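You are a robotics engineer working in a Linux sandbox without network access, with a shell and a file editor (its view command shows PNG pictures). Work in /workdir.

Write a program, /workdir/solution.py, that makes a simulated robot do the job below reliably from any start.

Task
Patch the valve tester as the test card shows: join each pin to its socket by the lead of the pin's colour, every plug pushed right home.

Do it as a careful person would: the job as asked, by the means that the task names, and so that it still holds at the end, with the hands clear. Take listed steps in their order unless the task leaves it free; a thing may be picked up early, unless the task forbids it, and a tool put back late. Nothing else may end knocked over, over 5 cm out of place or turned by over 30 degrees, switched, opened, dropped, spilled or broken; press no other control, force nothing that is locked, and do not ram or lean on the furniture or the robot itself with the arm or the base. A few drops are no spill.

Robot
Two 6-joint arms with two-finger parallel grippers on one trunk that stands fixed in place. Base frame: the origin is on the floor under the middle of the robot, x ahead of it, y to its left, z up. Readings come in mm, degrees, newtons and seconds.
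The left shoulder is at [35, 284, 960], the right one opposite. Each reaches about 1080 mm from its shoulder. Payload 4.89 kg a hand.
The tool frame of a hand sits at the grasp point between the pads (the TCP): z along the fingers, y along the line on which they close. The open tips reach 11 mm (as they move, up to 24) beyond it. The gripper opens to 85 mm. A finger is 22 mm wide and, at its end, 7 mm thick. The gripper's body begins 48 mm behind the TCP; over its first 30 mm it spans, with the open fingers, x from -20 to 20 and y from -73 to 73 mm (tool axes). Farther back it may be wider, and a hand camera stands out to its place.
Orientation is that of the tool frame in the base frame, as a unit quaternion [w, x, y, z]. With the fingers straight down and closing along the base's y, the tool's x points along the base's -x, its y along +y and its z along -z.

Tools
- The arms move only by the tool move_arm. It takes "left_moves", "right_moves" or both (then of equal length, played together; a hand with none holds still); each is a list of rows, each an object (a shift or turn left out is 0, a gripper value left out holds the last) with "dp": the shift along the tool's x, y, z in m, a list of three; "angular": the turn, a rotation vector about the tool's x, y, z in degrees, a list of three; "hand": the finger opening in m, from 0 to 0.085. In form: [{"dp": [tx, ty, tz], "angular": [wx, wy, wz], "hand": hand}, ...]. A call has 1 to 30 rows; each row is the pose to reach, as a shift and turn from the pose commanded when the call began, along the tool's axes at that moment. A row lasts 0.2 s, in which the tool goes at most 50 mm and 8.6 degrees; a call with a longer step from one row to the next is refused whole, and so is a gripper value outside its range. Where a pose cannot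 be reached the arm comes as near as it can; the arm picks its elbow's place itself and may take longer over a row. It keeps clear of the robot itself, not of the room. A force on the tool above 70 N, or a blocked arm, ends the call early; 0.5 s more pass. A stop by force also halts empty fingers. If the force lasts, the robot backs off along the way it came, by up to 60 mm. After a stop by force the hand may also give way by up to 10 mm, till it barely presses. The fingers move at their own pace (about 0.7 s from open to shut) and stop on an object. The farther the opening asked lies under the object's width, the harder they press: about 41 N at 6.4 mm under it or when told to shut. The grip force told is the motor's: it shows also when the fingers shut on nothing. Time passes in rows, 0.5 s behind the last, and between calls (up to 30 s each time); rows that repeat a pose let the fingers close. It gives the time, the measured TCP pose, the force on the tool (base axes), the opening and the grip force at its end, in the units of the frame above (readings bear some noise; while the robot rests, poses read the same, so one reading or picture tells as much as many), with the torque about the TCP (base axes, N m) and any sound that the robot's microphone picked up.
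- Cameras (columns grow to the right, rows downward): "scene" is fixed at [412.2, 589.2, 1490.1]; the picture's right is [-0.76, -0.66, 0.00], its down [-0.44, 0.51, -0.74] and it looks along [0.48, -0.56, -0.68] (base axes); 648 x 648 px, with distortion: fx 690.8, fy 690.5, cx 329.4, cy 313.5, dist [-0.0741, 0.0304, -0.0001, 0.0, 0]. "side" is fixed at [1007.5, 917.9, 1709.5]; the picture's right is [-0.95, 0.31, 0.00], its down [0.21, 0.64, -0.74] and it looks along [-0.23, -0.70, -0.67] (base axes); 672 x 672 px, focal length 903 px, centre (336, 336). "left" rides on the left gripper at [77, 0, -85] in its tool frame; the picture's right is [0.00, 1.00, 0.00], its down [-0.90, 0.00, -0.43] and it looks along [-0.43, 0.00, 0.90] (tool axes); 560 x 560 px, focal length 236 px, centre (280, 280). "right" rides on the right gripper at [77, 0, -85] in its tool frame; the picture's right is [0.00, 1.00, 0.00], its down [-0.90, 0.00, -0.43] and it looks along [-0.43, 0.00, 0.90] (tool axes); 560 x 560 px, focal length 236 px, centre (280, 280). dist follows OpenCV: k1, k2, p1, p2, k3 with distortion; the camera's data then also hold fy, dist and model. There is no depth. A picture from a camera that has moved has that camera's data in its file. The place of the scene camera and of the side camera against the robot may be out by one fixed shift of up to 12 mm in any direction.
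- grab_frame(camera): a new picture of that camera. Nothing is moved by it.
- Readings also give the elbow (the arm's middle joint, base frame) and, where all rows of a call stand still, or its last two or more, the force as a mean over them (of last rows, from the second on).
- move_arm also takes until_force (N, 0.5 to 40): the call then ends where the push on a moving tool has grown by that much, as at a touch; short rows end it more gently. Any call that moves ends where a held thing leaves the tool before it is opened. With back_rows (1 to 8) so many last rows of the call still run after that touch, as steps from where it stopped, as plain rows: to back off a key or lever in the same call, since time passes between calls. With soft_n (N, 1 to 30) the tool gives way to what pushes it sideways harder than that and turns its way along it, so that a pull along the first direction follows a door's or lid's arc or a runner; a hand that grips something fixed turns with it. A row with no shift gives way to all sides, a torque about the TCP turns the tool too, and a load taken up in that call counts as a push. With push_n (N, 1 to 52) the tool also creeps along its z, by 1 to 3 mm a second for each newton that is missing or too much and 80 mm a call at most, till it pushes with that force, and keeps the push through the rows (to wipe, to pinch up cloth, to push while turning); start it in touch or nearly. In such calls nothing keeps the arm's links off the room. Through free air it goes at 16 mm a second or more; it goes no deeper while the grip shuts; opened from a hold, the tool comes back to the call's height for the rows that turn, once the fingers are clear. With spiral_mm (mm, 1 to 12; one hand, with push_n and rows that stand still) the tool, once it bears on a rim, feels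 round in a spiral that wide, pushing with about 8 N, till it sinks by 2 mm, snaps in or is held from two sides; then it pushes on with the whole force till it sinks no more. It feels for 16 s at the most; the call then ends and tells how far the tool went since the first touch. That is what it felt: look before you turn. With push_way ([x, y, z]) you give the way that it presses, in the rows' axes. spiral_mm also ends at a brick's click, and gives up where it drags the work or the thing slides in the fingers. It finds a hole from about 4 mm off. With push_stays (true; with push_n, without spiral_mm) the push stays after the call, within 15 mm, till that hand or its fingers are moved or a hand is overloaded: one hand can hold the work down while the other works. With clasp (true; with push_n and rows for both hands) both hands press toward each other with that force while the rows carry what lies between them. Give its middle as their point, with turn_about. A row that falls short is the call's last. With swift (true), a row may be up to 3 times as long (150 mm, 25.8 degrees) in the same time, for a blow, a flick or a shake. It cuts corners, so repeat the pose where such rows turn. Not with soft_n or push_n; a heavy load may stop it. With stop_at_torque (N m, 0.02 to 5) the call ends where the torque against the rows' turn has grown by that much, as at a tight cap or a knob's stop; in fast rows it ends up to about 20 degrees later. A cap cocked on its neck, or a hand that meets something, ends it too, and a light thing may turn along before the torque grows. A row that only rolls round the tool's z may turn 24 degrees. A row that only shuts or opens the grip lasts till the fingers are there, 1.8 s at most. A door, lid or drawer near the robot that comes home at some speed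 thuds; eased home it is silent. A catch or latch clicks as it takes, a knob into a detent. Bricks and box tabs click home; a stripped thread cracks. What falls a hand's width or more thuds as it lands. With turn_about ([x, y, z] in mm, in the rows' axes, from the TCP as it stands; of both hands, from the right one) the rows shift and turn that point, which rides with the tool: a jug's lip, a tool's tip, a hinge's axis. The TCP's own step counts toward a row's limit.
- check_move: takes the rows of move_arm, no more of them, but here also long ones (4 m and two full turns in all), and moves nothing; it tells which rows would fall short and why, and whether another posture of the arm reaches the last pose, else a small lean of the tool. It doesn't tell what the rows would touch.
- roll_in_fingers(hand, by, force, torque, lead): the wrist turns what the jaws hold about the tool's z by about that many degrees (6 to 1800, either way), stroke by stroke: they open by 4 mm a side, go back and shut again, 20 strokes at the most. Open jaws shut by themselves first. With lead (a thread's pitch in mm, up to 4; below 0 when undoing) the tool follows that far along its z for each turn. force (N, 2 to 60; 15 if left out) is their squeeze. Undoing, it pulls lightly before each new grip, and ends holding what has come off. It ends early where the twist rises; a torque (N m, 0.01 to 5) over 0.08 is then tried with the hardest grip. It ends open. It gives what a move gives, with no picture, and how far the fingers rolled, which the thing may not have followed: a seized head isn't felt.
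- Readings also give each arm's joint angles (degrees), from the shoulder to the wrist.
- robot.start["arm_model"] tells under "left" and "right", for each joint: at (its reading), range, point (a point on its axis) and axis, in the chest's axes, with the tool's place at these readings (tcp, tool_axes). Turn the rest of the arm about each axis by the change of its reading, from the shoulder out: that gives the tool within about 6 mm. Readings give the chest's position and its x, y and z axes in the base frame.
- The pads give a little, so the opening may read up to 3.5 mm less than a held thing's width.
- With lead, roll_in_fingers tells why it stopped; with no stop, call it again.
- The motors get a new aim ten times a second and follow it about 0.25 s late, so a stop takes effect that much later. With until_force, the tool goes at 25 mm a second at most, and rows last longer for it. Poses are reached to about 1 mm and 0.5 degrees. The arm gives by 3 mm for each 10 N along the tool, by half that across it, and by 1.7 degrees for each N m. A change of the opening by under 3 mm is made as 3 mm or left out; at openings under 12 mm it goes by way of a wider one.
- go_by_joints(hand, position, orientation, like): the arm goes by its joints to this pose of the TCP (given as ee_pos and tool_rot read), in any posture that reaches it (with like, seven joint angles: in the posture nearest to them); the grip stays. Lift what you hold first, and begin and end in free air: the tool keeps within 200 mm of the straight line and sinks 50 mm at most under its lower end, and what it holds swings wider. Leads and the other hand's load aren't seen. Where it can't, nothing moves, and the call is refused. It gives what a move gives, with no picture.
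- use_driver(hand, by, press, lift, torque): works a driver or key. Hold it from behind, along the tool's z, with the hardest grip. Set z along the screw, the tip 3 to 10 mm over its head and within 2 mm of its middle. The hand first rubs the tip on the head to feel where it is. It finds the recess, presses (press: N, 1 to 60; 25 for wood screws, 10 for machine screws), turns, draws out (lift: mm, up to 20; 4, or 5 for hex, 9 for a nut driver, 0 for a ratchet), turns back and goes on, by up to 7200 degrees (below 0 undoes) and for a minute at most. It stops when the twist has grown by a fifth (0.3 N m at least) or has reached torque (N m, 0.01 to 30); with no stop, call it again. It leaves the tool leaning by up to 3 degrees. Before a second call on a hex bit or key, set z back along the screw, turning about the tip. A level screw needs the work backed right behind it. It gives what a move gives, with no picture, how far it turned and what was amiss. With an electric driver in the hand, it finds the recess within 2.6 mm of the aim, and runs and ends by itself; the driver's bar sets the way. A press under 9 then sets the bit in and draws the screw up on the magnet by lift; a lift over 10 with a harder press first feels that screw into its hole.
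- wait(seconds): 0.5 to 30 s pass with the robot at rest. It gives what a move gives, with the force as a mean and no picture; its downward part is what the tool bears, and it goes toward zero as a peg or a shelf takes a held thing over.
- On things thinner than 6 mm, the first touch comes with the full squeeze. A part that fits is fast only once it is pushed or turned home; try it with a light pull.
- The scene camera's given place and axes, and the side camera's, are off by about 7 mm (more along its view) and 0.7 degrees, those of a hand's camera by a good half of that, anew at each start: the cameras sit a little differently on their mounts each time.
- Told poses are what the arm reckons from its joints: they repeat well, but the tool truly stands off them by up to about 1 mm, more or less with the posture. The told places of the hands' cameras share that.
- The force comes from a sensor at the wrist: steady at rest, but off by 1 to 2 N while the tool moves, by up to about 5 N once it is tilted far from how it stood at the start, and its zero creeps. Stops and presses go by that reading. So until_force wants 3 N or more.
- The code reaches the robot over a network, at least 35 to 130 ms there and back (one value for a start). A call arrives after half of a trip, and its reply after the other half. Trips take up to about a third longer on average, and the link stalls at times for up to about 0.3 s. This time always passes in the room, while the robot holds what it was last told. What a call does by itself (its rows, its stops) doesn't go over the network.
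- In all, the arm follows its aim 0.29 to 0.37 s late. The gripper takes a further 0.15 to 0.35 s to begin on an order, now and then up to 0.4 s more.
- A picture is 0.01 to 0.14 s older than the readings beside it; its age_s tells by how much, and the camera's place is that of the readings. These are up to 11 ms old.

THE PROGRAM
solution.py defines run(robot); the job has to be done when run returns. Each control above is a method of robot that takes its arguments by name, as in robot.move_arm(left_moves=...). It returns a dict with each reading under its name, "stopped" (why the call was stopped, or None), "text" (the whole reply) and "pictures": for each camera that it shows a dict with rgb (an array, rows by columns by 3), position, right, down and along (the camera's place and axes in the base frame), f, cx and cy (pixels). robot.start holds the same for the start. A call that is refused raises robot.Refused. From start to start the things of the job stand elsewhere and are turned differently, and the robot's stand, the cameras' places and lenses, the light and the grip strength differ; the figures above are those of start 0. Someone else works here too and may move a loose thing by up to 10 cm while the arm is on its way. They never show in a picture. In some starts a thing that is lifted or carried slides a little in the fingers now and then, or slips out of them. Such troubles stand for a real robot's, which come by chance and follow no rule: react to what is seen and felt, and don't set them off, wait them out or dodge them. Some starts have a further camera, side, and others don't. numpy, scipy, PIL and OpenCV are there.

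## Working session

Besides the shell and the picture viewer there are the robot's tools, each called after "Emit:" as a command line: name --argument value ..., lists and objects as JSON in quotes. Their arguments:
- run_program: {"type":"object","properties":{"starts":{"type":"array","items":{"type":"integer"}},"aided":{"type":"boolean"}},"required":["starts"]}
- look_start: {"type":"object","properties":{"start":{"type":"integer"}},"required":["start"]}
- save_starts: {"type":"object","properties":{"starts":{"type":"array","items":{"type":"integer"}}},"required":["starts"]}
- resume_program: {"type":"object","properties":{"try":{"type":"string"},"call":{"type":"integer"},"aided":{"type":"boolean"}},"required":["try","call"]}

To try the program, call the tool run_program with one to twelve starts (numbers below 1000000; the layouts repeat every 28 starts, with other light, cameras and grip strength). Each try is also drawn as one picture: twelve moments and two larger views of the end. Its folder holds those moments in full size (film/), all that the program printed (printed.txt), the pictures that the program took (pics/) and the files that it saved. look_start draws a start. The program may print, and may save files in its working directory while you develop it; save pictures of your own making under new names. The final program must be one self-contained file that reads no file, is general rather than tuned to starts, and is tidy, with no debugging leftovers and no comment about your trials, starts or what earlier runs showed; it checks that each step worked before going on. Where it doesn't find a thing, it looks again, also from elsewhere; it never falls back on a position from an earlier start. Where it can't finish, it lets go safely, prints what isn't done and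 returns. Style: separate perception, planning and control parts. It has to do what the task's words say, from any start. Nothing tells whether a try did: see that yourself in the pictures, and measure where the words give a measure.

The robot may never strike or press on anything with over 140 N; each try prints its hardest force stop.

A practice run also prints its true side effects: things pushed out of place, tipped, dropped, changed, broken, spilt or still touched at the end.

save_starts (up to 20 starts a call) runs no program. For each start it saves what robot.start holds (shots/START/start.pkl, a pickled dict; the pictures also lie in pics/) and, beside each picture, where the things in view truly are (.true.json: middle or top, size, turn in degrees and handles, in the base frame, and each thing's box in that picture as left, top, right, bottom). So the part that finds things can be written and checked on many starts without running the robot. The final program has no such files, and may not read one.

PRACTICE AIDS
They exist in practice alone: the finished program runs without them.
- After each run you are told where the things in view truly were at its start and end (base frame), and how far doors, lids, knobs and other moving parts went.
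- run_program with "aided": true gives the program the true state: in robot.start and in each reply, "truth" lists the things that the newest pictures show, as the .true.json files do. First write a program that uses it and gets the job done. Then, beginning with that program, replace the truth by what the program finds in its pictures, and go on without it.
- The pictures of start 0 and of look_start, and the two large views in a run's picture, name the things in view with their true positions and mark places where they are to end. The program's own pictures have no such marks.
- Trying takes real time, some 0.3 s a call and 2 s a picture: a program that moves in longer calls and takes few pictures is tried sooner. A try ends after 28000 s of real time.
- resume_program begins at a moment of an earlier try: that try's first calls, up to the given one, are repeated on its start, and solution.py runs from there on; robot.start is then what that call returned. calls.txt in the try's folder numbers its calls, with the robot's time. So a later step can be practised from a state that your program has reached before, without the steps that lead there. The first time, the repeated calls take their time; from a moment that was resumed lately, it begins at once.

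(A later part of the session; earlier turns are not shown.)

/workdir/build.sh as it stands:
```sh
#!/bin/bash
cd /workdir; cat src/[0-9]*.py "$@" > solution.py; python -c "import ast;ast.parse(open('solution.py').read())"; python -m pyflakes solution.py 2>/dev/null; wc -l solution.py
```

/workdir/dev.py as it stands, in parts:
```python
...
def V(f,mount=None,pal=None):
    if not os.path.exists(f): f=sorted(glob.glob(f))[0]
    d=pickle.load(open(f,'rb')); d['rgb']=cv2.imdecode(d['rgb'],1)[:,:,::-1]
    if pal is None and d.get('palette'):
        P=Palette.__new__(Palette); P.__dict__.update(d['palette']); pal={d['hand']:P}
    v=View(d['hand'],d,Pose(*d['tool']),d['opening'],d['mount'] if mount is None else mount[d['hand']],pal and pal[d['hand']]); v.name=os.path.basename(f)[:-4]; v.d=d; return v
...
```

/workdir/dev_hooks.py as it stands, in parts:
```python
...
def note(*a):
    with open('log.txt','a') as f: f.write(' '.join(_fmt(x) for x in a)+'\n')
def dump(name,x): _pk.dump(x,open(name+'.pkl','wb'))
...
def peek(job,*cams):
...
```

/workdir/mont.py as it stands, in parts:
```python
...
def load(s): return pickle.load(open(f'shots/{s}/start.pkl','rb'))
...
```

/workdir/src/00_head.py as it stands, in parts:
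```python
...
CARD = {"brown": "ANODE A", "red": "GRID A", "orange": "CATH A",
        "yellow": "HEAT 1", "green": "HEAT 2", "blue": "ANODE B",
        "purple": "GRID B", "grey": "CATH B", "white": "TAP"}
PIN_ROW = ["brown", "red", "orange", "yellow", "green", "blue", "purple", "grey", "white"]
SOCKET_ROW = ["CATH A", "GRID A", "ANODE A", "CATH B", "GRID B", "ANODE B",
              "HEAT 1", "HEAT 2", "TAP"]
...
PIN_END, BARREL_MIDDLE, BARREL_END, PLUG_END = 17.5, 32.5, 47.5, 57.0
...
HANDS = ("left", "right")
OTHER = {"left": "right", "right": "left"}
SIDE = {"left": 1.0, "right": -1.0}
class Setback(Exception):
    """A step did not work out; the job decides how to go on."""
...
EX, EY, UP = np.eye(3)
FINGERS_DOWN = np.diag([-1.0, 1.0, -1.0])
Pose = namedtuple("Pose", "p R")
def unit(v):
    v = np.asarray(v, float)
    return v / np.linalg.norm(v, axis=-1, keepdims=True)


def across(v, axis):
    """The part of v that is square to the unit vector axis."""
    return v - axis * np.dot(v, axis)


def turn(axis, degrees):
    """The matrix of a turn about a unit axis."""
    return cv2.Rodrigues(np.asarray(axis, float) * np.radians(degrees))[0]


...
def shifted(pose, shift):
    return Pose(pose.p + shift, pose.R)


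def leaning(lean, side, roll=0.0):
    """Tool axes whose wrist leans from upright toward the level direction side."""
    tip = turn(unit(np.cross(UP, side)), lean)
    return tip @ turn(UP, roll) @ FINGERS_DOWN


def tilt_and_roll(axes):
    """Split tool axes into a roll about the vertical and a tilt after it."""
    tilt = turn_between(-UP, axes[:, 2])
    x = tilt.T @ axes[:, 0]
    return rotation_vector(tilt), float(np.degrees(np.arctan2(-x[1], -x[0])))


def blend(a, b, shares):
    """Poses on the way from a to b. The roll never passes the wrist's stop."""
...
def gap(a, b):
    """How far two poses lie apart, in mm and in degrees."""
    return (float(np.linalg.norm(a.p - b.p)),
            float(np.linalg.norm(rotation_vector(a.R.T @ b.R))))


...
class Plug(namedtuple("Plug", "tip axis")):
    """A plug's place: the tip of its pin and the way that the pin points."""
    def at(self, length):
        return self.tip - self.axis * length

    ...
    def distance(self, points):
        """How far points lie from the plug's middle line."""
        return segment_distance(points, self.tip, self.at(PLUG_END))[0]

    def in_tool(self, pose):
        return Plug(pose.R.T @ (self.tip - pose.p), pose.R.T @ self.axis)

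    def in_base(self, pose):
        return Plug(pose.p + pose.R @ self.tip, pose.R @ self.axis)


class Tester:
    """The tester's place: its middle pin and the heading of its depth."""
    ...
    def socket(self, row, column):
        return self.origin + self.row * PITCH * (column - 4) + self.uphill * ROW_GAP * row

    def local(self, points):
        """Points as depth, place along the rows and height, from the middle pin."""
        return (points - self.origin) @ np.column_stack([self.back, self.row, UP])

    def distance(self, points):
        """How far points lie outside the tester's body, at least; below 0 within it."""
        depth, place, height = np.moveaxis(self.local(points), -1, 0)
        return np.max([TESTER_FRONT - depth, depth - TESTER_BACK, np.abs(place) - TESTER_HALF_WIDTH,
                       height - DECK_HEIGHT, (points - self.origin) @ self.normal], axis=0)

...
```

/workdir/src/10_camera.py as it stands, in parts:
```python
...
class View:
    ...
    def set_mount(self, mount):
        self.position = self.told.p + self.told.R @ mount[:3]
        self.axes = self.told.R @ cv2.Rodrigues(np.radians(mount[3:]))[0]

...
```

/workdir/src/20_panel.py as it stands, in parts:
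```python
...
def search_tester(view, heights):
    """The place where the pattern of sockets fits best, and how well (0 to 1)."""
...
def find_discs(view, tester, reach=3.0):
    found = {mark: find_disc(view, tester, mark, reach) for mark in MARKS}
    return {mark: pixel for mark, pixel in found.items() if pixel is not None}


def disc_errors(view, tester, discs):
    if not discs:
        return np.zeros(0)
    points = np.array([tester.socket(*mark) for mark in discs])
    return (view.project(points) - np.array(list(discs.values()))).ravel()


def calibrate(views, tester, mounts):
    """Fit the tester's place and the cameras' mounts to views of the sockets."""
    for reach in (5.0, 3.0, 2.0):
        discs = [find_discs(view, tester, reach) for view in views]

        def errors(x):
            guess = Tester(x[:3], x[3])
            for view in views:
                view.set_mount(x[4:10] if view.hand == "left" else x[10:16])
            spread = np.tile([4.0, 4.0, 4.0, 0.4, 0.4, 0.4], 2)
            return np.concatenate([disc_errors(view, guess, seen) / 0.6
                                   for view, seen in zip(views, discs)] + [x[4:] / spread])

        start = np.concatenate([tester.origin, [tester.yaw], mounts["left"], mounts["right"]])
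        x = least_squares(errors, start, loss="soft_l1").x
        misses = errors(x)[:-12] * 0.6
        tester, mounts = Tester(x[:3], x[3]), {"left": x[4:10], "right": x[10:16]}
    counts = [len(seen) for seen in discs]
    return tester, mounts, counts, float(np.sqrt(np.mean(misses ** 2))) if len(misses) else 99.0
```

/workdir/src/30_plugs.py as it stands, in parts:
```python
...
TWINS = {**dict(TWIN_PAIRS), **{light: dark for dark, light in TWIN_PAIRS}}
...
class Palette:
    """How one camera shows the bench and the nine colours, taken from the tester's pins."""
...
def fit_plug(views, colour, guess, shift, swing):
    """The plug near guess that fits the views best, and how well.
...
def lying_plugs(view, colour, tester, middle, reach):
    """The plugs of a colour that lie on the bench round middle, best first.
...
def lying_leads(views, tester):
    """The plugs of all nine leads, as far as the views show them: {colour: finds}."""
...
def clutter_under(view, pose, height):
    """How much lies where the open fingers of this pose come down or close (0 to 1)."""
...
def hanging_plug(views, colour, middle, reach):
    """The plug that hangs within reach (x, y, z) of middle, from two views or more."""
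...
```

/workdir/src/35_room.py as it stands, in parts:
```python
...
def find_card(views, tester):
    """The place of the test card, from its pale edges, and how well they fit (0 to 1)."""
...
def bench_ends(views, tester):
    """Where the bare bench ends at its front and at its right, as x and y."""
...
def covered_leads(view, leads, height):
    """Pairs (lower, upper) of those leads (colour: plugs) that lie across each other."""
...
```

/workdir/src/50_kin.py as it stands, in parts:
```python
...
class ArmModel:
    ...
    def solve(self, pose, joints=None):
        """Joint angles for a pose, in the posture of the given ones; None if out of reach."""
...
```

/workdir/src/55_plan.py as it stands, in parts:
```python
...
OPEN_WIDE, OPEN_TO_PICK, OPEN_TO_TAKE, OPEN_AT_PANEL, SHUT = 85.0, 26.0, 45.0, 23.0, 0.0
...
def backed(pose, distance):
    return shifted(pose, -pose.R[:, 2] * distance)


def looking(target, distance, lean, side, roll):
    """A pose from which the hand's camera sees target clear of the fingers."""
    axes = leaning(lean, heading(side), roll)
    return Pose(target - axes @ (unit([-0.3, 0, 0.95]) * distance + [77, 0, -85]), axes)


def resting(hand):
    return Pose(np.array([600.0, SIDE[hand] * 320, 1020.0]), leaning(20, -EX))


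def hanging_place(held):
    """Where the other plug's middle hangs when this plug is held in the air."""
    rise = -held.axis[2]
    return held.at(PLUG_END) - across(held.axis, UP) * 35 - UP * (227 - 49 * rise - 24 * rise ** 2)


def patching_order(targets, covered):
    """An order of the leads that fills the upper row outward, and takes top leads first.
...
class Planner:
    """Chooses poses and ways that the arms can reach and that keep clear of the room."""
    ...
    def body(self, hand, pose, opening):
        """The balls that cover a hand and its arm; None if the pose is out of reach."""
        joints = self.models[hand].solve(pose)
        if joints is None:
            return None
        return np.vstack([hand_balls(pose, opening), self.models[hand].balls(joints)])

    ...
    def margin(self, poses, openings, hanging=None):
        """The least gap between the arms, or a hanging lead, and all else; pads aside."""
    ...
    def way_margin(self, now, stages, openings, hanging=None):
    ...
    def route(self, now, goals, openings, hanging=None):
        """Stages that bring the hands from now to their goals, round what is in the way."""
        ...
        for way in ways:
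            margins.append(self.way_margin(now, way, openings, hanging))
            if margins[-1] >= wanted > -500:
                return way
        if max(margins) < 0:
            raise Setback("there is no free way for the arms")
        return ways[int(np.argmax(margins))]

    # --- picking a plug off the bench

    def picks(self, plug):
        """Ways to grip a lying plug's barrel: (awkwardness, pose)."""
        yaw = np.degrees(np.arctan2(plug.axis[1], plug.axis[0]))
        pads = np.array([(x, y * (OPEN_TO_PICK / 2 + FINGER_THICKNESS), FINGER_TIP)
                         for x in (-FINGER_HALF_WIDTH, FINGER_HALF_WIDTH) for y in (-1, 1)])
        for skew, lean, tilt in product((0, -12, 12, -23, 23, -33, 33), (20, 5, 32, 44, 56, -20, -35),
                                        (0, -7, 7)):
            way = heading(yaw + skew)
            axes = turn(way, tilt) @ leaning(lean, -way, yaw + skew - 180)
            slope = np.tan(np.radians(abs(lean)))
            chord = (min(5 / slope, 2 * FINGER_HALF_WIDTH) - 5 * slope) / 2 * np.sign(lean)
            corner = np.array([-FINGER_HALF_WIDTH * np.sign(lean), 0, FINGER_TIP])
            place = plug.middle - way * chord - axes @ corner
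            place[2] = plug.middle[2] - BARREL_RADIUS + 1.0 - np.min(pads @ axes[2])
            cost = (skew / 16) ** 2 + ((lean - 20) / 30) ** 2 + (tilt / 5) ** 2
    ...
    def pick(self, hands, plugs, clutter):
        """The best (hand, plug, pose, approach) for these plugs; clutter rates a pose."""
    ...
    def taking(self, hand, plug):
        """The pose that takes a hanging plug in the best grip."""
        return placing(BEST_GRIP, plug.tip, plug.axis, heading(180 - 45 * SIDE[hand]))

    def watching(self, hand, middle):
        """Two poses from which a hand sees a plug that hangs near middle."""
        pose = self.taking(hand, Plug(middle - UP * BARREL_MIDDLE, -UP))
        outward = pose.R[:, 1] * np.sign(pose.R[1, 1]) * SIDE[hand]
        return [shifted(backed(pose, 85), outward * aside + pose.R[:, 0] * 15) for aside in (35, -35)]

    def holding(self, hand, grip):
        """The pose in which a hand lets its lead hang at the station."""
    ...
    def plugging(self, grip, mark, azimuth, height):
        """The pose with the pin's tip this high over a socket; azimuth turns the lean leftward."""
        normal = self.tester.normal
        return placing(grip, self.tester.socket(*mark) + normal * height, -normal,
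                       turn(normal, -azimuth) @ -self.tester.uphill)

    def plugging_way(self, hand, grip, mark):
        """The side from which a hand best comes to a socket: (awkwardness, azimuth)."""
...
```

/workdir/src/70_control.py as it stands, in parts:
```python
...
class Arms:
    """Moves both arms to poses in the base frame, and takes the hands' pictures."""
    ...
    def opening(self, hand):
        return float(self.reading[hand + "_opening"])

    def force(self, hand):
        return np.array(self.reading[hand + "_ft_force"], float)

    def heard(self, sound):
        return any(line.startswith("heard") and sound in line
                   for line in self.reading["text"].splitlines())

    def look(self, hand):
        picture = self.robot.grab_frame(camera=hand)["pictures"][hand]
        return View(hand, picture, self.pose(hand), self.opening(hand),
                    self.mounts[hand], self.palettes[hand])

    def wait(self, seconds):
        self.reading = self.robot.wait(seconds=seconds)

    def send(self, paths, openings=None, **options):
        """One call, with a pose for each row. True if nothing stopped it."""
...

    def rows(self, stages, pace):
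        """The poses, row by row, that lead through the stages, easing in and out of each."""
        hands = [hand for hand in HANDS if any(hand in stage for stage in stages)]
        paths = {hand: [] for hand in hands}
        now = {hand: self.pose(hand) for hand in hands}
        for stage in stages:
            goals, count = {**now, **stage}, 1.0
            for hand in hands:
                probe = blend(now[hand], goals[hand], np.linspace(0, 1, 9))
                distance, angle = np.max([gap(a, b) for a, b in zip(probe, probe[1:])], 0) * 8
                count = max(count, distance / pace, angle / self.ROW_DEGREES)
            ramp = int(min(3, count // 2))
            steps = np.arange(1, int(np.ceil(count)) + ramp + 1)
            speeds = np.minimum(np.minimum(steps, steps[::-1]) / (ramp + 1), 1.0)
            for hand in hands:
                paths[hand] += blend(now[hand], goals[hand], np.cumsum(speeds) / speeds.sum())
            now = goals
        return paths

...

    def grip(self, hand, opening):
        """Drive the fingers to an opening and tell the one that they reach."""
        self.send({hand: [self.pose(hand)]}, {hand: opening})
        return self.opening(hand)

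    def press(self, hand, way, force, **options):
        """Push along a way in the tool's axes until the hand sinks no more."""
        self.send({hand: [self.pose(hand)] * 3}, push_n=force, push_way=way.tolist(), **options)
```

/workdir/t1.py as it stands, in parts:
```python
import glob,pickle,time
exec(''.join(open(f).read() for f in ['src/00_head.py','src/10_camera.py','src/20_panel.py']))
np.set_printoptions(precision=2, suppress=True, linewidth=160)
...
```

View /workdir/v/a.jpg

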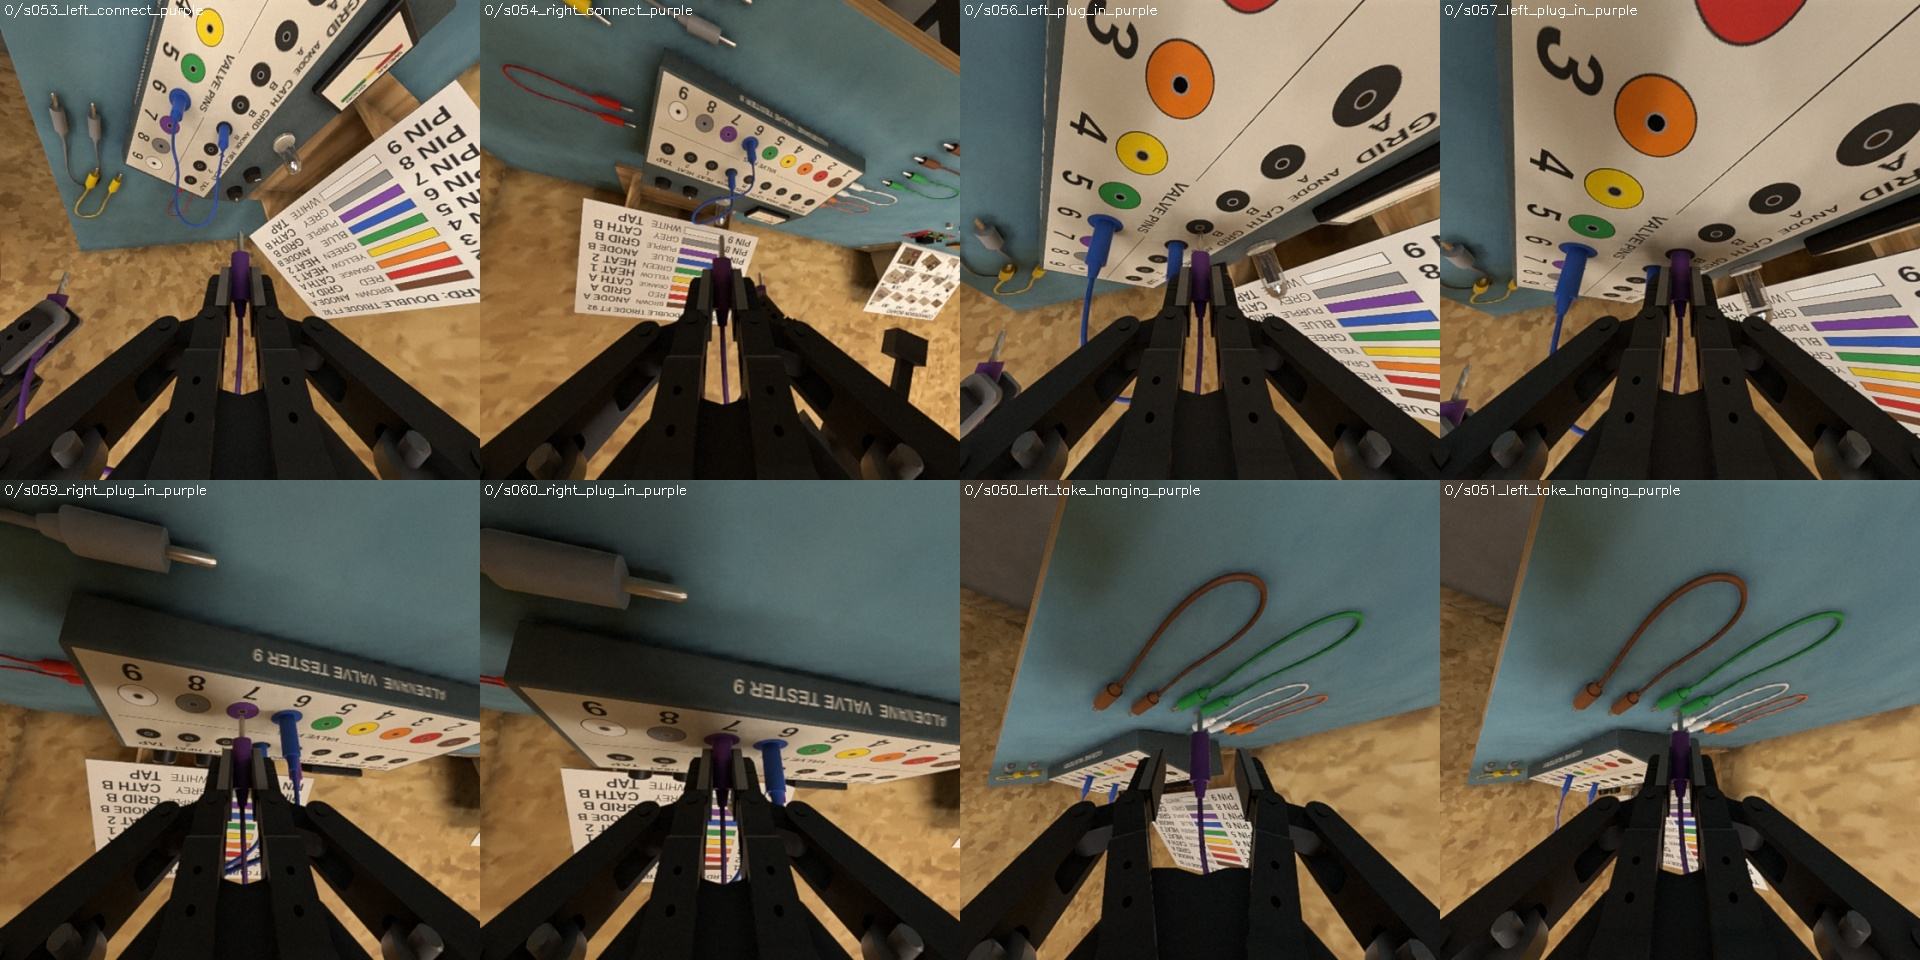

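```bash
cd /workdir && cat > t11.py <<'E'
from dev import *
for s in (5,19):
    st=pickle.load(open(f'shots/{s}/start.pkl','rb')); P=Planner(st)
    v=V(f'runs/006_start{s}/s001*'); T,sc=search_tester(v,(771,781,791)); P.tester=T; print(T.origin,T.yaw,sc)
    pose=looking(T.origin+T.uphill*25,200,5,180,0)
    for ps in ({'left':pose},{'right':resting('right')},{'left':pose,'right':resting('right')},{'left':v.tool,'right':resting('right')}):
        print(P.margin(ps,{'left':85,'right':85}))
    a=P.body('left',pose,85); b=P.body('right',resting('right'),85)
    g=np.linalg.norm(a[:,None,:3]-b[None,:,:3],axis=2)-a[:,3:]-b[:,3]; i,j=np.unravel_index(g.argmin(),g.shape); print(i,j,a[i],b[j])
    print(P.distance(a[:,:3])-a[:,3])
    print(P.distance(b[:,:3])-b[:,3])
E
python t11.py
```

```text
[ 774. -178.  781.] 0.0 0.9769090414047241
-999.0
58.41604396397577
-999.0
58.41604396397577Traceback (most recent call last):
  File "/workdir/t11.py", line 9, in <module>
    g=np.linalg.norm(a[:,None,:3]-b[None,:,:3],axis=2)-a[:,3:]-b[:,3]; i,j=np.unravel_index(g.argmin(),g.shape); print(i,j,a[i],b[j])
                     ~^^^^^^^^^^^
TypeError: 'NoneType' object is not subscriptable
```

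```bash
cd /workdir && cat > t11.py <<'E'
from dev import *
for s in (5,19):
    st=pickle.load(open(f'shots/{s}/start.pkl','rb')); P=Planner(st)
    v=V(f'runs/006_start{s}/s001*'); T,sc=search_tester(v,(771,781,791)); P.tester=T; print(T.origin,T.yaw,sc)
    for hand in HANDS:
      M=P.models[hand]; lim=M.limits.copy(); print(lim, st['arm_model'][hand]['range']); M.limits=np.array([[-999]*6,[999]*6]); side=SIDE[hand]
      for place in ((200, 5, 180, 0), (190, 35, 180 - 40 * side, -45 * side),(190, 30, 180 + 30 * side, 40 * side), (170, 50, 180, 0)):
        pose=looking(T.origin+T.uphill*25,*place)
        print(hand,pose.p,M.solve(pose))
E
python t11.py; cat t9.py
```

```text
[ 774. -178.  781.] 0.0 0.9769090414047241
[[-166.  -91.   16.  -60.   16. -170.]
 [ 166.  108.  160.  267.  164.  170.]] [[-170.0, 170.0], [-95.0, 112.0], [0.0, 0.0], [2.0, 164.0], [-66.0, 273.0], [-170.0, 170.0], [-175.0, 175.0]]
left [ 805.  -178.   896.3] None
left [ 766.5 -154.2  879.6] [ 28.9  52.7  67.3 154.6  83.7 -14.1]
left [ 768.7 -190.6  882.6] [ 39.5  71.5  21.7 104.7 117.9  76.6]
left [ 755.  -178.   858.9] [ 39.7  61.4  62.  166.  119.3  28.1]
[[-166.  -91.   16.  -60.   16. -170.]
 [ 166.  108.  160.  267.  164.  170.]] [[-170.0, 170.0], [-95.0, 112.0], [0.0, 0.0], [2.0, 164.0], [-66.0, 273.0], [-170.0, 170.0], [-175.0, 175.0]]
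right [ 805.  -178.   896.3] [  8.4  42.6  69.  116.5  90.7   8.3]
right [ 766.5 -201.8  879.6] [ -0.5  34.  101.9 163.9  68.1 -40. ]
right [ 768.7 -165.4  882.6] [ 16.2  38.3  89.1 149.2 111.2  52.1]
right [ 755.  -178.   858.9] [ 11.7  41.9 107.6 198.9  98.9   7.6]
[824. -78. 791.] -6.0 0.9739183187484741
[[-166.  -91.   16.  -60.   16. -170.]
 [ 166.  108.  160.  267.  164.  170.]] [[-170.0, 170.0], [-95.0, 112.0], [0.0, 0.0], [2.0, 164.0], [-66.0, 273.0], [-170.0, 170.0], [-175.0, 175.0]]
left [854.9 -80.5 906.3] None
left [816.4 -56.7 889.6] [ 20.6  49.8  71.  154.3  79.  -21.1]
left [818.6 -93.1 892.6] [ 32.4  62.8  38.5 116.4 116.3  68.9]
left [804.9 -80.5 868.9] [ 31.5  57.1  70.3 172.8 113.6  21.5]
[[-166.  -91.   16.  -60.   16. -170.]
 [ 166.  108.  160.  267.  164.  170.]] [[-170.0, 170.0], [-95.0, 112.0], [0.0, 0.0], [2.0, 164.0], [-66.0, 273.0], [-170.0, 170.0], [-175.0, 175.0]]
right [854.9 -80.5 906.3] [ 14.6  55.   44.6 104.4  91.3  14.5]
right [ 816.4 -104.2  889.6] [  8.   41.3  86.8 158.8  72.3 -32.1]
right [818.6 -67.8 892.6] [ 22.3  48.1  68.4 136.  113.3  58.2]
right [804.9 -80.5 868.9] [ 19.4  47.9  90.8 187.1 104.8  12.8]
from dev import *
def note(*a): pass
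for s in map(int,sys.argv[1:]):
    run=f'runs/005_start{s}'; T,m=calib(run)
    pal={h:Palette([V(f,m) for f in sorted(glob.glob(run+f'/s0*_{h}_run.pkl'))[-4:]],T) for h in HANDS}
    vs=[V(f,m,pal) for f in sorted(glob.glob(run+'/*leads.pkl'))]; cv=[V(f,m,pal) for f in sorted(glob.glob(run+'/*card.pkl'))]
    P=Planner(pickle.load(open(f'shots/{s}/start.pkl','rb'))); P.tester=T; P.card,_=find_card(cv,T); P.front,P.wall=bench_ends(vs,T)
    finds=lying_leads(vs,T); leads={c:[f.plug for f in p] for c,p in finds.items()}
    cov=set().union(*[covered_leads(v,leads,T.bench) for v in vs]); tg={c:SOCKET_ROW.index(CARD[c]) for c in PIN_ROW}
    order=patching_order(tg,cov); print(s,len(leads),cov,order,P.station())
    for h in HANDS:
        t=time.time(); H=P.holding(h,BEST_GRIP); print('  hold',h,H.p,*tilt_and_roll(H.R),BEST_GRIP.in_base(H).axis,[round(P.margin({h:H,OTHER[h]:w},{h:12,OTHER[h]:45})) for w in P.watching(OTHER[h],P.station())],'%.1f'%(time.time()-t))
    for c in order:
        t=time.time(); plugs=leads[c]; hand="left" if T.local(plugs[0].middle)[1] < 0 else "right"
        view=min((v for v in vs if v.hand==hand),key=lambda v:np.linalg.norm(v.position-plugs[0].middle))
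        try:
            _,plug,pose,ap=P.pick([hand],plugs,lambda p:25*clutter_under(view,p,T.bench))
            g=plug.in_tool(pose); H=P.holding(hand,Plug(g.tip*(1,0,1),unit(g.axis*(1,0,1))))
            txt=f"lean {angle_between(pose.R[:,2],-UP):.0f} skew {np.degrees(np.arcsin(g.axis[1])):.0f} tilt {np.degrees(np.arcsin(pose.R[2,1])):.0f} m {P.margin({hand:ap},{hand:26}):.0f} cl {clutter_under(view,pose,T.bench):.2f} hold {H.p} {tilt_and_roll(H.R)[0]} {tilt_and_roll(H.R)[1]:.0f}"
        except Setback as e: txt='FAIL '+str(e)
        up,lo=(1,tg[c]),(0,PIN_ROW.index(c))
        print(f'  {c:7s}',txt,[(h[0],'%.1f/%d %.1f/%d'%(*P.plugging_way(h,BEST_GRIP,up),*P.plugging_way(OTHER[h],BEST_GRIP,lo))) for h in HANDS],'%.1f'%(time.time()-t))
        P.patched.append((up,lo))
```

```bash
cd /workdir && python - <<'E'
import json,glob
for f in sorted(glob.glob('shots/0/pics/*.true.json'))[2:3]:
    d=json.load(open(f)); print(f,d.keys())
    for t in d['things']: print({k:v for k,v in t.items() if k!='box'})
E
grep -n "heard" runs/006_start0/calls.txt | head -3; sed -n 76,79p runs/006_start0/calls.txt | cut -c1-400; cat runs/006_start0/printed.txt | head
```

```text
shots/0/pics/000_scene.true.json dict_keys(['time_s', 'things'])
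{'name': 'brown test lead', 'centre': [720.0, 314.0, 743.0], 'corners': [[739.0, 258.0, 746.0], [728.0, 365.0, 742.0], [710.0, 364.0, 742.0], [705.0, 257.0, 746.0]], 'top_z': 746.0}
{'name': 'brown test plug', 'centre': [706.0, 228.0, 746.0], 'size': [12.0, 12.0, 57.0], 'yaw': 2.0, 'tilt': 90, 'foot_top_z': [738.0, 754.0]}
{'name': 'brown test plug', 'centre': [740.0, 229.0, 746.0], 'size': [12.0, 12.0, 57.0], 'yaw': 2.0, 'tilt': 90, 'foot_top_z': [738.0, 754.0]}
{'name': 'red test lead', 'centre': [865.0, -332.0, 743.0], 'corners': [[874.0, -382.0, 742.0], [882.0, -275.0, 746.0], [848.0, -275.0, 746.0], [856.0, -382.0, 742.0]], 'top_z': 746.0}
{'name': 'red test plug', 'centre': [848.0, -247.0, 746.0], 'size': [12.0, 12.0, 57.0], 'yaw': 0.0, 'tilt': 90, 'foot_top_z': [738.0, 754.0]}
{'name': 'red test plug', 'centre': [882.0, -247.0, 746.0], 'size': [12.0, 12.0, 57.0], 'yaw': 0.0, 'tilt': 90, 'foot_top_z': [738.0, 754.0]}
{'name': 'orange test lead', 'centre': [932.0, 292.0, 743.0], 'corners': [[949.0, 235.0, 746.0], [941.0, 342.0, 742.0], [923.0, 342.0, 742.0], [915.0, 235.0, 746.0]], 'top_z': 746.0}
{'name': 'orange test plug', 'centre': [915.0, 206.0, 746.0], 'size': [12.0, 12.0, 57.0], 'yaw': 0.0, 'tilt': 90, 'foot_top_z': [738.0, 754.0]}
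{'name': 'orange test plug', 'centre': [949.0, 206.0, 746.0], 'size': [12.0, 12.0, 57.0], 'yaw': 0.0, 'tilt': 90, 'foot_top_z': [738.0, 754.0]}
{'name': 'yellow test lead', 'centre': [693.0, -333.0, 743.0], 'corners': [[725.0, -283.0, 746.0], [692.0, -274.0, 746.0], [670.0, -379.0, 742.0], [688.0, -384.0, 742.0]], 'top_z': 746.0}
{'name': 'yellow test plug', 'centre': [700.0, -246.0, 746.0], 'size': [12.0, 12.0, 57.0], 'yaw': -16.0, 'tilt': 90, 'foot_top_z': [738.0, 754.0]}
{'name': 'yellow test plug', 'centre': [733.0, -256.0, 746.0], 'size': [12.0, 12.0, 57.0], 'yaw': -16.0, 'tilt': 90, 'foot_top_z': [738.0, 754.0]}
{'name': 'green test lead', 'centre': [790.0, 344.0, 743.0], 'corners': [[807.0, 287.0, 746.0], [799.0, 394.0, 742.0], [781.0, 394.0, 742.0], [773.0, 287.0, 746.0]], 'top_z': 746.0}
{'name': 'green test plug', 'centre': [773.0, 258.0, 746.0], 'size': [12.0, 12.0, 57.0], 'yaw': 0.0, 'tilt': 90, 'foot_top_z': [738.0, 754.0]}
{'name': 'green test plug', 'centre': [807.0, 258.0, 746.0], 'size': [12.0, 12.0, 57.0], 'yaw': 0.0, 'tilt': 90, 'foot_top_z': [738.0, 754.0]}
{'name': 'blue test lead', 'centre': [964.0, -373.0, 743.0], 'corners': [[975.0, -423.0, 742.0], [979.0, -315.0, 746.0], [945.0, -317.0, 746.0], [957.0, -423.0, 742.0]], 'top_z': 746.0}
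76 111.7 s grab_frame
77 113.9 s move_arm
78 120.7 s move_arm
79 120.8 s grab_frame
```

```bash
cd /workdir && python - <<'E'
import re
p='src/70_control.py'; s=open(p).read()
a=s.index('    def rows(self, stages, pace):'); b=s.index('    def grip(self, hand, opening):')
s=s[:a]+'''    def legs(self, stages, pace):
        """The way through the stages, cut into legs of poses that ease in and out."""
        now = {hand: self.pose(hand) for hand in HANDS if any(hand in stage for stage in stages)}
        for stage in stages:
            goals = {**now, **stage}
            probes = [blend(now[hand], goals[hand], np.linspace(0, 1, 9)) for hand in now]
            distance, angle = 8 * np.max([gap(a, b) for way in probes for a, b in zip(way, way[1:])], 0)
            rows = max(distance / pace, angle / self.ROW_DEGREES, 0.1)
            parts = int(np.ceil(max(rows / 26, angle / 140)))
            ramp = min(3, int(rows / parts / 2 + 0.75))
            steps = np.arange(1, int(np.ceil(rows / parts)) + ramp + 1)
            speeds = np.minimum(np.minimum(steps, steps[::-1]), ramp + 1)
            for part in range(parts):
                shares = (part + np.cumsum(speeds) / speeds.sum()) / parts
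                yield {hand: blend(now[hand], goals[hand], shares) for hand in now}
            now = goals

    def move(self, *stages, pace=ROW_MM, openings=None, **options):
        """Go through stages, each a pose for one or both hands. True if the hands got there."""
        legs = list(self.legs(stages, pace))
        while legs:
            paths = legs.pop(0)
            while legs and all(len(path) + len(legs[0][hand]) <= self.ROWS_A_CALL
                               and max(gap(path[0], pose)[1] for pose in legs[0][hand]) < 150
                               for hand, path in paths.items()):
                paths = {hand: paths[hand] + leg for hand, leg in legs.pop(0).items()}
            if not self.send(paths, openings, **options):
                return False
            misses = [gap(self.pose(hand), path[-1]) for hand, path in paths.items()]
            if np.any(np.max(misses, axis=0) > (10, 3)):
                return False
        return True

'''+s[b:]
open(p,'w').write(s)
p='src/55_plan.py'; s=open(p).read()
s=s.replace('''    return held.at(PLUG_END) - across(held.axis, UP) * 35 - UP * (227 - 49 * rise - 24 * rise ** 2)''','''    return (held.at(PLUG_END) - across(held.axis, UP) * (45 + 50 * rise)
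            - UP * (235 - 30 * rise - 30 * rise ** 2))''')
open(p,'w').write(s)
p='src/20_panel.py'; s=open(p).read()
s=s.replace('''def calibrate(views, tester, mounts):''','''def follow_tester(view, tester):
    """The tester's place if it has slid a little, and how many sockets bear that out."""
    for reach in (4.0, 2.0):
        discs = find_discs(view, tester, reach)
        if len(discs) < 3:
            return tester, len(discs)

        def placed(x):
            return Tester(tester.origin + (x[0], x[1], 0), tester.yaw + x[2])

        x = least_squares(lambda x: np.append(disc_errors(view, placed(x), discs) / 0.6, x / (5, 5, 1)),
                          np.zeros(3), loss="soft_l1").x
        tester = placed(x)
    return tester, len(discs)


def calibrate(views, tester, mounts):''')
open(p,'w').write(s)
E
cat > src/80_job.py <<'E'
# ========================================================================= the job

class Job:
    """Surveys the bench, then patches lead after lead."""

    SETBACKS_A_LEAD = 8

    def __init__(self, robot):
        self.arms, self.plan = Arms(robot), Planner(robot.start)
        self.targets = {colour: SOCKET_ROW.index(CARD[colour]) for colour in PIN_ROW}
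        self.leads, self.levels, self.covered, self.overviews = {}, {}, set(), []
        self.grips, self.rough = {}, set()
        self.seated = {colour: [] for colour in PIN_ROW}

    # --- moving

    def travel(self, goals, openings=None, hanging=None, pace=Arms.ROW_MM):
        """Bring hands to their goals through free air."""
        widths = {hand: max(self.arms.opening(hand), (openings or {}).get(hand, 0)) for hand in HANDS}
        stages = self.plan.route(self.arms.poses(), goals, widths, hanging)
        self.go(*stages, openings=openings, pace=pace)

    def go(self, *stages, **options):
        if not self.arms.move(*stages, **options):
            raise Setback("a move ended early (%s)" % (self.arms.reading["stopped"] or "it fell short"))
        if not all(self.arms.holds(hand) for hand in self.grips):
            raise Setback("a plug left the fingers")

    def settle(self, hand, pose):
        """Take out what a move has left between a hand and its pose."""
        for _ in range(2):
            distance, angle = gap(self.arms.pose(hand), pose)
            if distance > 0.8 or angle > 0.6:
                self.go({hand: pose}, pace=15)

    def view_from(self, hand, pose, **options):
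        self.travel({hand: pose}, **options)
        return self.arms.look(hand)

    def views_from(self, hand, poses):
        """Views from those of the poses that the hand can take."""
        return [self.view_from(hand, pose) for pose in poses
                if self.plan.margin({hand: pose}, {hand: OPEN_WIDE}) > 10]

    def rest(self, hand):
        if gap(self.arms.pose(hand), resting(hand))[0] > 10:
            self.travel({hand: resting(hand)})

    # --- surveying

    def survey(self):
        """Find the tester, the card, the bench's ends and the leads, and put the cameras right."""
        self.rest("right")
        for y in (-40, 160, -160):
            first = self.view_from("left", Pose(np.array([740.0, y, 980.0]), FINGERS_DOWN))
            tester, score = search_tester(first, (771, 781, 791))
            if score > 0.5:
                break
        else:
            raise Setback("the tester is not in sight")
        self.plan.tester = tester
        panel, cards, benches = [first], [], []
        for hand in HANDS:
            side, middle = SIDE[hand], tester.origin + tester.uphill * 25
            panel += self.views_from(hand, [looking(middle, *place) for place in (
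                (200, 5, 180, 0), (200, 22, 180, 0), (190, 35, 180 - 40 * side, -45 * side),
                (190, 30, 180 + 30 * side, 40 * side), (170, 50, 180, 0))])
            cards.append(self.view_from(hand, Pose(tester.origin + (-10, 70 * side, 200),
                                                   leaning(70, -EX))))
            benches += self.look_over_bench(hand)
            self.rest(hand)
        tester, self.arms.mounts, counts, miss = calibrate(panel, tester, self.arms.mounts)
        note("calibrated", tester.origin, tester.yaw, self.arms.mounts, counts, miss)
        self.plan.tester = tester
        for hand in HANDS:
            self.arms.palettes[hand] = Palette([view for view in panel if view.hand == hand], tester)
        for view in cards + benches:
            view.set_mount(self.arms.mounts[view.hand])
            view.palette = self.arms.palettes[view.hand]
        self.plan.card, fit = find_card(cards, tester)
        self.plan.front, self.plan.wall = bench_ends(benches, tester)
        note("room", self.plan.card.origin, fit, self.plan.front, self.plan.wall)
        finds = lying_leads(benches, tester)
        self.leads = {colour: [find.plug for find in pair] for colour, pair in finds.items()}
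        self.levels = {colour: np.mean([find.level for find in pair]) for colour, pair in finds.items()}
        for view in benches:
            self.covered |= covered_leads(view, self.leads, tester.bench)
        self.overviews = benches
        note("leads", {c: [(round(f.fit, 2), f.plug.middle, round(f.level, 2)) for f in p]
                       for c, p in finds.items()}, self.covered)
        dump("survey", (tester.origin, tester.yaw, self.arms.mounts,
                        {h: p.__dict__ for h, p in self.arms.palettes.items()}))

    def look_over_bench(self, hand):
        origin = self.plan.tester.origin
        return self.views_from(hand, [Pose(origin + (ahead, 270 * SIDE[hand], 110), leaning(lean, -EX))
                                      for ahead, lean in ((-60, 5), (70, 20))])

    # --- lifting a lead

    def plugs_in_view(self, view, colour, middle, reach):
        twin = TWINS.get(colour)
        finds = lying_plugs(view, colour, self.plan.tester, middle, reach)
        if twin in self.levels and colour in self.levels and not self.seated[twin]:
            finds = [find for find in finds if abs(find.level - self.levels[colour])
                     < abs(find.level - self.levels[twin])]
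        return [find.plug for find in finds[:2]]

    def search(self, colour):
        """Look over the bench for a lead that is not where it was."""
        for hand in HANDS:
            self.rest(OTHER[hand])
            for pose in self.plan.search_poses(hand):
                view = self.view_from(hand, pose)
                plugs = self.plugs_in_view(view, colour, view.tool.p, 300)
                if plugs:
                    self.leads[colour] = plugs
                    self.overviews.append(view)
                    return
        raise Setback("the lead is not in sight")

    def pick_up(self, colour):
        """Grip one plug of a lying lead."""
        if colour not in self.leads:
            self.search(colour)
        bench, plugs = self.plan.tester.bench, self.leads.pop(colour)
        hand = "left" if self.plan.tester.local(plugs[0].middle)[1] < 0 else "right"
        view = min(self.overviews, key=lambda view: np.linalg.norm(view.position - plugs[0].middle))
        self.rest(OTHER[hand])
        for attempt in range(4):
            here = self.arms.pose(hand)

            def clutter(pose):
                moved = gap(here, pose)[1] / 40 + gap(here, pose)[0] / 100 if attempt else 0
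                return 25 * clutter_under(view, pose, bench) + moved

            _, plug, pose, approach = self.plan.pick([hand], plugs, clutter)
            note("pick", colour, plug, tilt_and_roll(pose.R), clutter_under(view, pose, bench))
            distance, angle = gap(here, approach)
            if attempt == 3 or attempt and distance < 50 and angle < 15:
                break
            view = self.view_from(hand, approach, openings={hand: OPEN_TO_PICK})
            plugs = self.plugs_in_view(view, colour, plug.middle, 150)
            if not plugs:
                raise Setback("the lead is not where it was")
        above = shifted(pose, UP * 16)
        self.go({hand: above}, pace=25)
        self.settle(hand, above)
        self.arms.move({hand: pose}, pace=4, until_force=4)
        width = self.arms.grip(hand, SHUT)
        if not 9.5 < width < 18:
            peek(self, hand)
            self.arms.grip(hand, OPEN_TO_PICK)
            self.go({hand: above}, {hand: approach}, pace=15)
            raise Setback("the fingers missed the plug")
        self.note_grip(hand, plug)
        self.rough.add(hand)
        self.go({hand: above}, {hand: approach}, pace=15)
        peek(self, hand)
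        self.lift(hand)

    def note_grip(self, hand, plug):
        """Remember how a plug sits in the fingers, which have centred it."""
        held = plug.in_tool(self.arms.pose(hand))
        self.grips[hand] = Plug(held.tip * (1, 0, 1), unit(held.axis * (1, 0, 1)))
        self.rough.discard(hand)
        note("grip", hand, self.grips[hand])

    def lift(self, hand):
        """Raise a gripped lead until it hangs clear of the bench."""
        pose = self.arms.pose(hand)
        lowest = hanging_place(self.grips[hand].in_base(pose))[2] - BARREL_MIDDLE
        rise = self.plan.tester.bench + 45 - lowest
        now, widths = self.arms.poses(), {h: self.arms.opening(h) for h in HANDS}
        ways = [[{hand: shifted(pose, -EX * back * 0.7 + UP * rise * 0.2)},
                 {hand: Pose(pose.p - EX * back + UP * rise, turn(EY, -back / 6) @ pose.R)}]
                for back in (0, 40, 80, 120, 160)]
        self.go(*max(ways, key=lambda way: min(self.plan.way_margin(now, way, widths), 8)), pace=25)

    # --- passing plugs from hand to hand

    def present(self, hand):
        """Let the lead in this hand hang at the station."""
        grip = self.grips[hand]
        if np.linalg.norm(hanging_place(grip.in_base(self.arms.pose(hand))) - self.plan.station()) > 10:
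            self.rest(OTHER[hand])
            self.travel({hand: self.plan.holding(hand, grip)}, hanging=(hand, grip), pace=30)

    def watch_hanging(self, hand, colour):
        """Find the plug that hangs from the other hand, once it has stopped swinging."""
        holder = OTHER[hand]
        middle = hanging_place(self.grips[holder].in_base(self.arms.pose(holder)))
        for attempt in range(4):
            near, far = self.plan.watching(hand, middle)
            self.travel({hand: near}, openings={hand: OPEN_TO_TAKE})
            self.arms.wait(4)
            views = [self.arms.look(hand), self.view_from(hand, far)]
            plug, fit = hanging_plug(views, colour, middle, (70, 70, 55))
            note("hanging", plug, fit, "expected", middle, "held", self.grips[holder].in_base(self.arms.pose(holder)))
            if fit > 0.4:
                middle = plug.middle
            if fit > 0.65:
                self.go({hand: backed(self.plan.taking(hand, plug), 45)}, pace=25)
                views.append(self.arms.look(hand))
                plug, fit = fit_plug(views, colour, plug, (2, 2, 2), (4, 4))
                note("refit", plug, fit)
                if fit > 0.65:
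                    return plug
        raise Setback("no plug hangs from the hand")

    def take_hanging(self, hand, colour):
        """Take the plug that hangs from the other hand."""
        self.present(OTHER[hand])
        plug = self.watch_hanging(hand, colour)
        pose = self.plan.taking(hand, plug)
        self.go({hand: pose}, pace=15)
        self.settle(hand, pose)
        peek(self, hand)
        if not 10.5 < self.arms.grip(hand, SHUT) < 13.5:
            self.arms.grip(hand, OPEN_TO_TAKE)
            self.go({hand: backed(pose, 60)}, pace=20)
            raise Setback("the fingers missed the hanging plug")
        self.note_grip(hand, plug)
        peek(self, hand)

    def swing(self, goals):
        """Stages that bring two hands with one lead between them round each other to their goals."""
        now = self.arms.poses()
        ways = {hand: blend(now[hand], goals[hand], (0.25, 0.5, 0.75)) for hand in HANDS}
        stages = []
        for left, right in zip(ways["left"], ways["right"]):
            span = (self.grips["left"].in_base(left).at(PLUG_END)
                    - self.grips["right"].in_base(right).at(PLUG_END))
            wanted = np.sqrt(max(165 ** 2 - span[0] ** 2 - span[2] ** 2, 0))
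            spread = EY * max(0.0, min(wanted, 140) - span[1]) / 2
            stages.append({"left": shifted(left, spread), "right": shifted(right, -spread)})
        return stages + [goals]

    def let_hang(self, hand):
        """Lower this hand's plug under the other hand and let it go."""
        holder = OTHER[hand]
        held = self.plan.holding(holder, self.grips[holder])
        station = self.plan.station()
        axes = self.plan.taking(hand, Plug(station, -UP)).R
        toward = unit(across(-axes[:, 2], UP))
        pose = Pose(station + toward * 10 + UP * 15 - axes @ self.grips[hand].middle, axes)
        stages = self.swing({holder: held, hand: pose})
        note("swing margin", self.plan.way_margin(self.arms.poses(), stages, {h: 12 for h in HANDS}))
        self.go(*stages, pace=30)
        self.release(hand, OPEN_TO_TAKE, 60)

    def release(self, hand, opening, distance):
        """Open the fingers and draw them back."""
        self.grips.pop(hand, None)
        self.arms.grip(hand, opening)
        self.go({hand: backed(self.arms.pose(hand), distance)}, pace=20)

    # --- plugging in

    def plug_in(self, hand, colour, mark, azimuth):
        """Push the held plug home from just above its socket."""
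        grip, tester = self.grips[hand], self.plan.tester

        def height():
            return float((grip.in_base(self.arms.pose(hand)).tip - tester.socket(*mark)) @ tester.normal)

        near = self.plan.plugging(grip, mark, azimuth, 5)
        self.settle(hand, near)
        peek(self, hand)
        self.arms.move({hand: shifted(near, -tester.normal * 17)}, pace=2.5, until_force=4)
        touch = height()
        self.arms.press(hand, grip.axis, 30, spiral_mm=4)
        snapped = self.arms.heard("snap")
        note("INSERT", colour, hand, mark, azimuth, "touch", touch, "pushed", height(), snapped, tester.local(grip.in_base(self.arms.pose(hand)).tip + tester.normal * -height()) - tester.local(tester.socket(*mark)))
        if not snapped:
            peek(self, hand)
            self.arms.press(hand, grip.axis, 48, spiral_mm=2)
            snapped = self.arms.heard("snap")
            note("INSERT again", height(), snapped)
        peek(self, hand)
        if not snapped:
            self.go({hand: near}, pace=5)
            raise Setback("the plug did not go home")
        self.seated[colour].append(mark)
        self.release(hand, OPEN_AT_PANEL, 150)

    def plug_first(self, colour):
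        """Bring both plugs to the panel and plug one into the upper row."""
        tester, plan = self.plan.tester, self.plan
        upper, lower = (1, self.targets[colour]), (0, PIN_ROW.index(colour))
        ways = {hand: (plan.plugging_way(hand, self.grips[hand], upper),
                       plan.plugging_way(OTHER[hand], self.grips[OTHER[hand]], lower)) for hand in HANDS}
        first = min(HANDS, key=lambda hand: ways[hand][0][0] + ways[hand][1][0])
        second = OTHER[first]
        (_, first_way), (_, second_way) = ways[first]
        note("ways", ways, first)
        waiting_way = SIDE[second] * max(25, second_way * SIDE[second])

        def pair(height, second_height):
            aside = -tester.row * SIDE[second] * 95 - tester.uphill * 90
            return {first: plan.plugging(self.grips[first], upper, first_way, height),
                    second: shifted(plan.plugging(self.grips[second], upper, waiting_way, second_height), aside)}

        high = pair(165, 185)
        shift = across(plan.station() - np.mean([pose.p for pose in high.values()], axis=0), UP)
        stages = self.swing({hand: shifted(pose, shift * 0.7) for hand, pose in high.items()}) + [high]
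        note("pair margin", plan.way_margin(self.arms.poses(), stages, {h: 12 for h in HANDS}))
        self.go(*stages, pace=30)
        for hand in HANDS:
            followed, count = follow_tester(self.arms.look(hand), tester)
            note("follow", hand, followed.origin - tester.origin, followed.yaw - tester.yaw, count)
        self.go(pair(5, 65), pace=20)
        self.plug_in(first, colour, upper, first_way)

    def plug_second(self, colour):
        """Plug the held end into the pin of the lead's colour."""
        (hand, grip), = self.grips.items()
        plan, mark = self.plan, (0, PIN_ROW.index(colour))
        self.rest(OTHER[hand])
        _, way = plan.plugging_way(hand, grip, mark)
        self.go({hand: shifted(plan.plugging(grip, mark, way, 60), -plan.tester.uphill * 35)},
                {hand: plan.plugging(grip, mark, way, 45)},
                {hand: plan.plugging(grip, mark, way, 5)}, pace=20)
        self.plug_in(hand, colour, mark, way)

    def pull_out(self, colour):
        """Take a lead whose free end was lost out of the panel again."""
        raise NotImplementedError("pull_out")

    # --- the whole

    def step(self, colour):
        """Do the next thing for a lead, by what the hands hold and what is plugged in."""
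        rough = [hand for hand in self.grips if hand in self.rough]
        if self.seated[colour]:
            self.plug_second(colour) if self.grips else self.pull_out(colour)
        elif not self.grips:
            self.pick_up(colour)
        elif len(self.grips) == 1:
            self.take_hanging(OTHER[next(iter(self.grips))], colour)
        elif rough:
            self.let_hang(rough[0])
        else:
            self.plug_first(colour)

    def patch(self, colour):
        """Patch one lead, going on from wherever a setback leaves it."""
        setbacks = 0
        while len(self.seated[colour]) < 2:
            try:
                self.step(colour)
            except Setback as setback:
                note("SETBACK", colour, setback)
                print("%s lead: %s" % (colour, setback))
                self.arms.wait(1)
                peek(self, "left", "right", "scene")
                setbacks += 1
                if setbacks > self.SETBACKS_A_LEAD:
                    raise
                self.grips = {hand: grip for hand, grip in self.grips.items() if self.arms.holds(hand)}
        self.plan.patched.append(tuple(self.seated[colour]))


E
python - <<'E'
p='/workdir/src/70_control.py'; s=open(p).read()
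s=s.replace('''    def force(self, hand):''','''    def holds(self, hand):
        """Whether fingers that were shut on a plug's barrel still have it."""
        return self.opening(hand) > 8

    def force(self, hand):''')
open(p,'w').write(s)
p='/workdir/src/55_plan.py'; s=open(p).read()
s=s.replace('''    # --- picking a plug off the bench
''','''    # --- picking a plug off the bench

    def search_poses(self, hand):
        """Poses from which a hand sees its side of the bench, part by part."""
        poses = [Pose(self.tester.origin + (ahead, aside * SIDE[hand], rise), leaning(lean, -EX))
                 for ahead, aside, rise, lean in ((-40, 290, 110, 10), (70, 270, 110, 20), (-130, 40, 200, 0),
                                                  (0, 450, 110, 15), (170, 400, 110, 35), (-110, 230, 70, 0))]
        return [pose for pose in poses if self.margin({hand: pose}, {hand: OPEN_WIDE}) > 10]
''')
open(p,'w').write(s)
E
cat > e4.py <<'E'
def run(robot):
    job=Job(robot)
    try:
        job.survey()
        order=patching_order(job.targets,job.covered); note('order',order)
        for c in order:
            job.patch(c)
        for h in HANDS: job.rest(h)
        TAG[0]='_end'
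        T=job.plan.tester
        for h in HANDS:
            for place in ((260,20,180,0),(260,45,180-35*SIDE[h],-30*SIDE[h])):
                pose=looking(T.origin+T.uphill*25+T.normal*30,*place)
                try: job.view_from(h,pose)
                except Setback: pass
            job.rest(h)
        print('all done')
    except Exception as e:
        note(_tb.format_exc()); print('failed',TAG,repr(e)[:200]); peek(job,'scene','left','right')
E
./build.sh dev_hooks.py e4.py; python - <<'E'
import sys; sys.path.insert(0,'/workdir')
from dev import *
class R: start=pickle.load(open('/workdir/shots/0/start.pkl','rb'))
A=Arms(R)
for goal,pace in [(resting('left'),45),(shifted(A.pose('left'),UP*44),45),(shifted(A.pose('left'),UP*1),15),(shifted(A.pose('left'),UP*17),2.5),(Pose(A.pose('left').p+[300,-500,0],leaning(50,EY,170)),20)]:
    prev=A.pose('left'); out=[]
    for leg in A.legs([{'left':goal}],pace):
        w=[prev]+leg['left']; prev=w[-1]; out.append((len(w)-1,np.max([gap(a,b) for a,b in zip(w,w[1:])],0),gap(w[0],w[1])))
    print(out,gap(prev,goal))
E
```

```text
1589 solution.py
[(6, array([41.5,  5. ]), (13.819719706918036, 1.6666666666664043))] (0.0, 0.0)
[(2, array([22.,  0.]), (22.0, 0.0))] (0.0, 0.0)
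[(1, array([1., 0.]), (1.0, 0.0))] (0.0, 0.0)
[(10, array([2.4, 0. ]), (0.6071428571428896, 0.0))] (0.0, 0.0)
[(18, array([19.4,  5.9]), (4.859126579037742, 1.4766674340185961)), (18, array([19.4,  5.9]), (4.859126579037742, 1.4766674340181023))] (0.0, 0.0)
```

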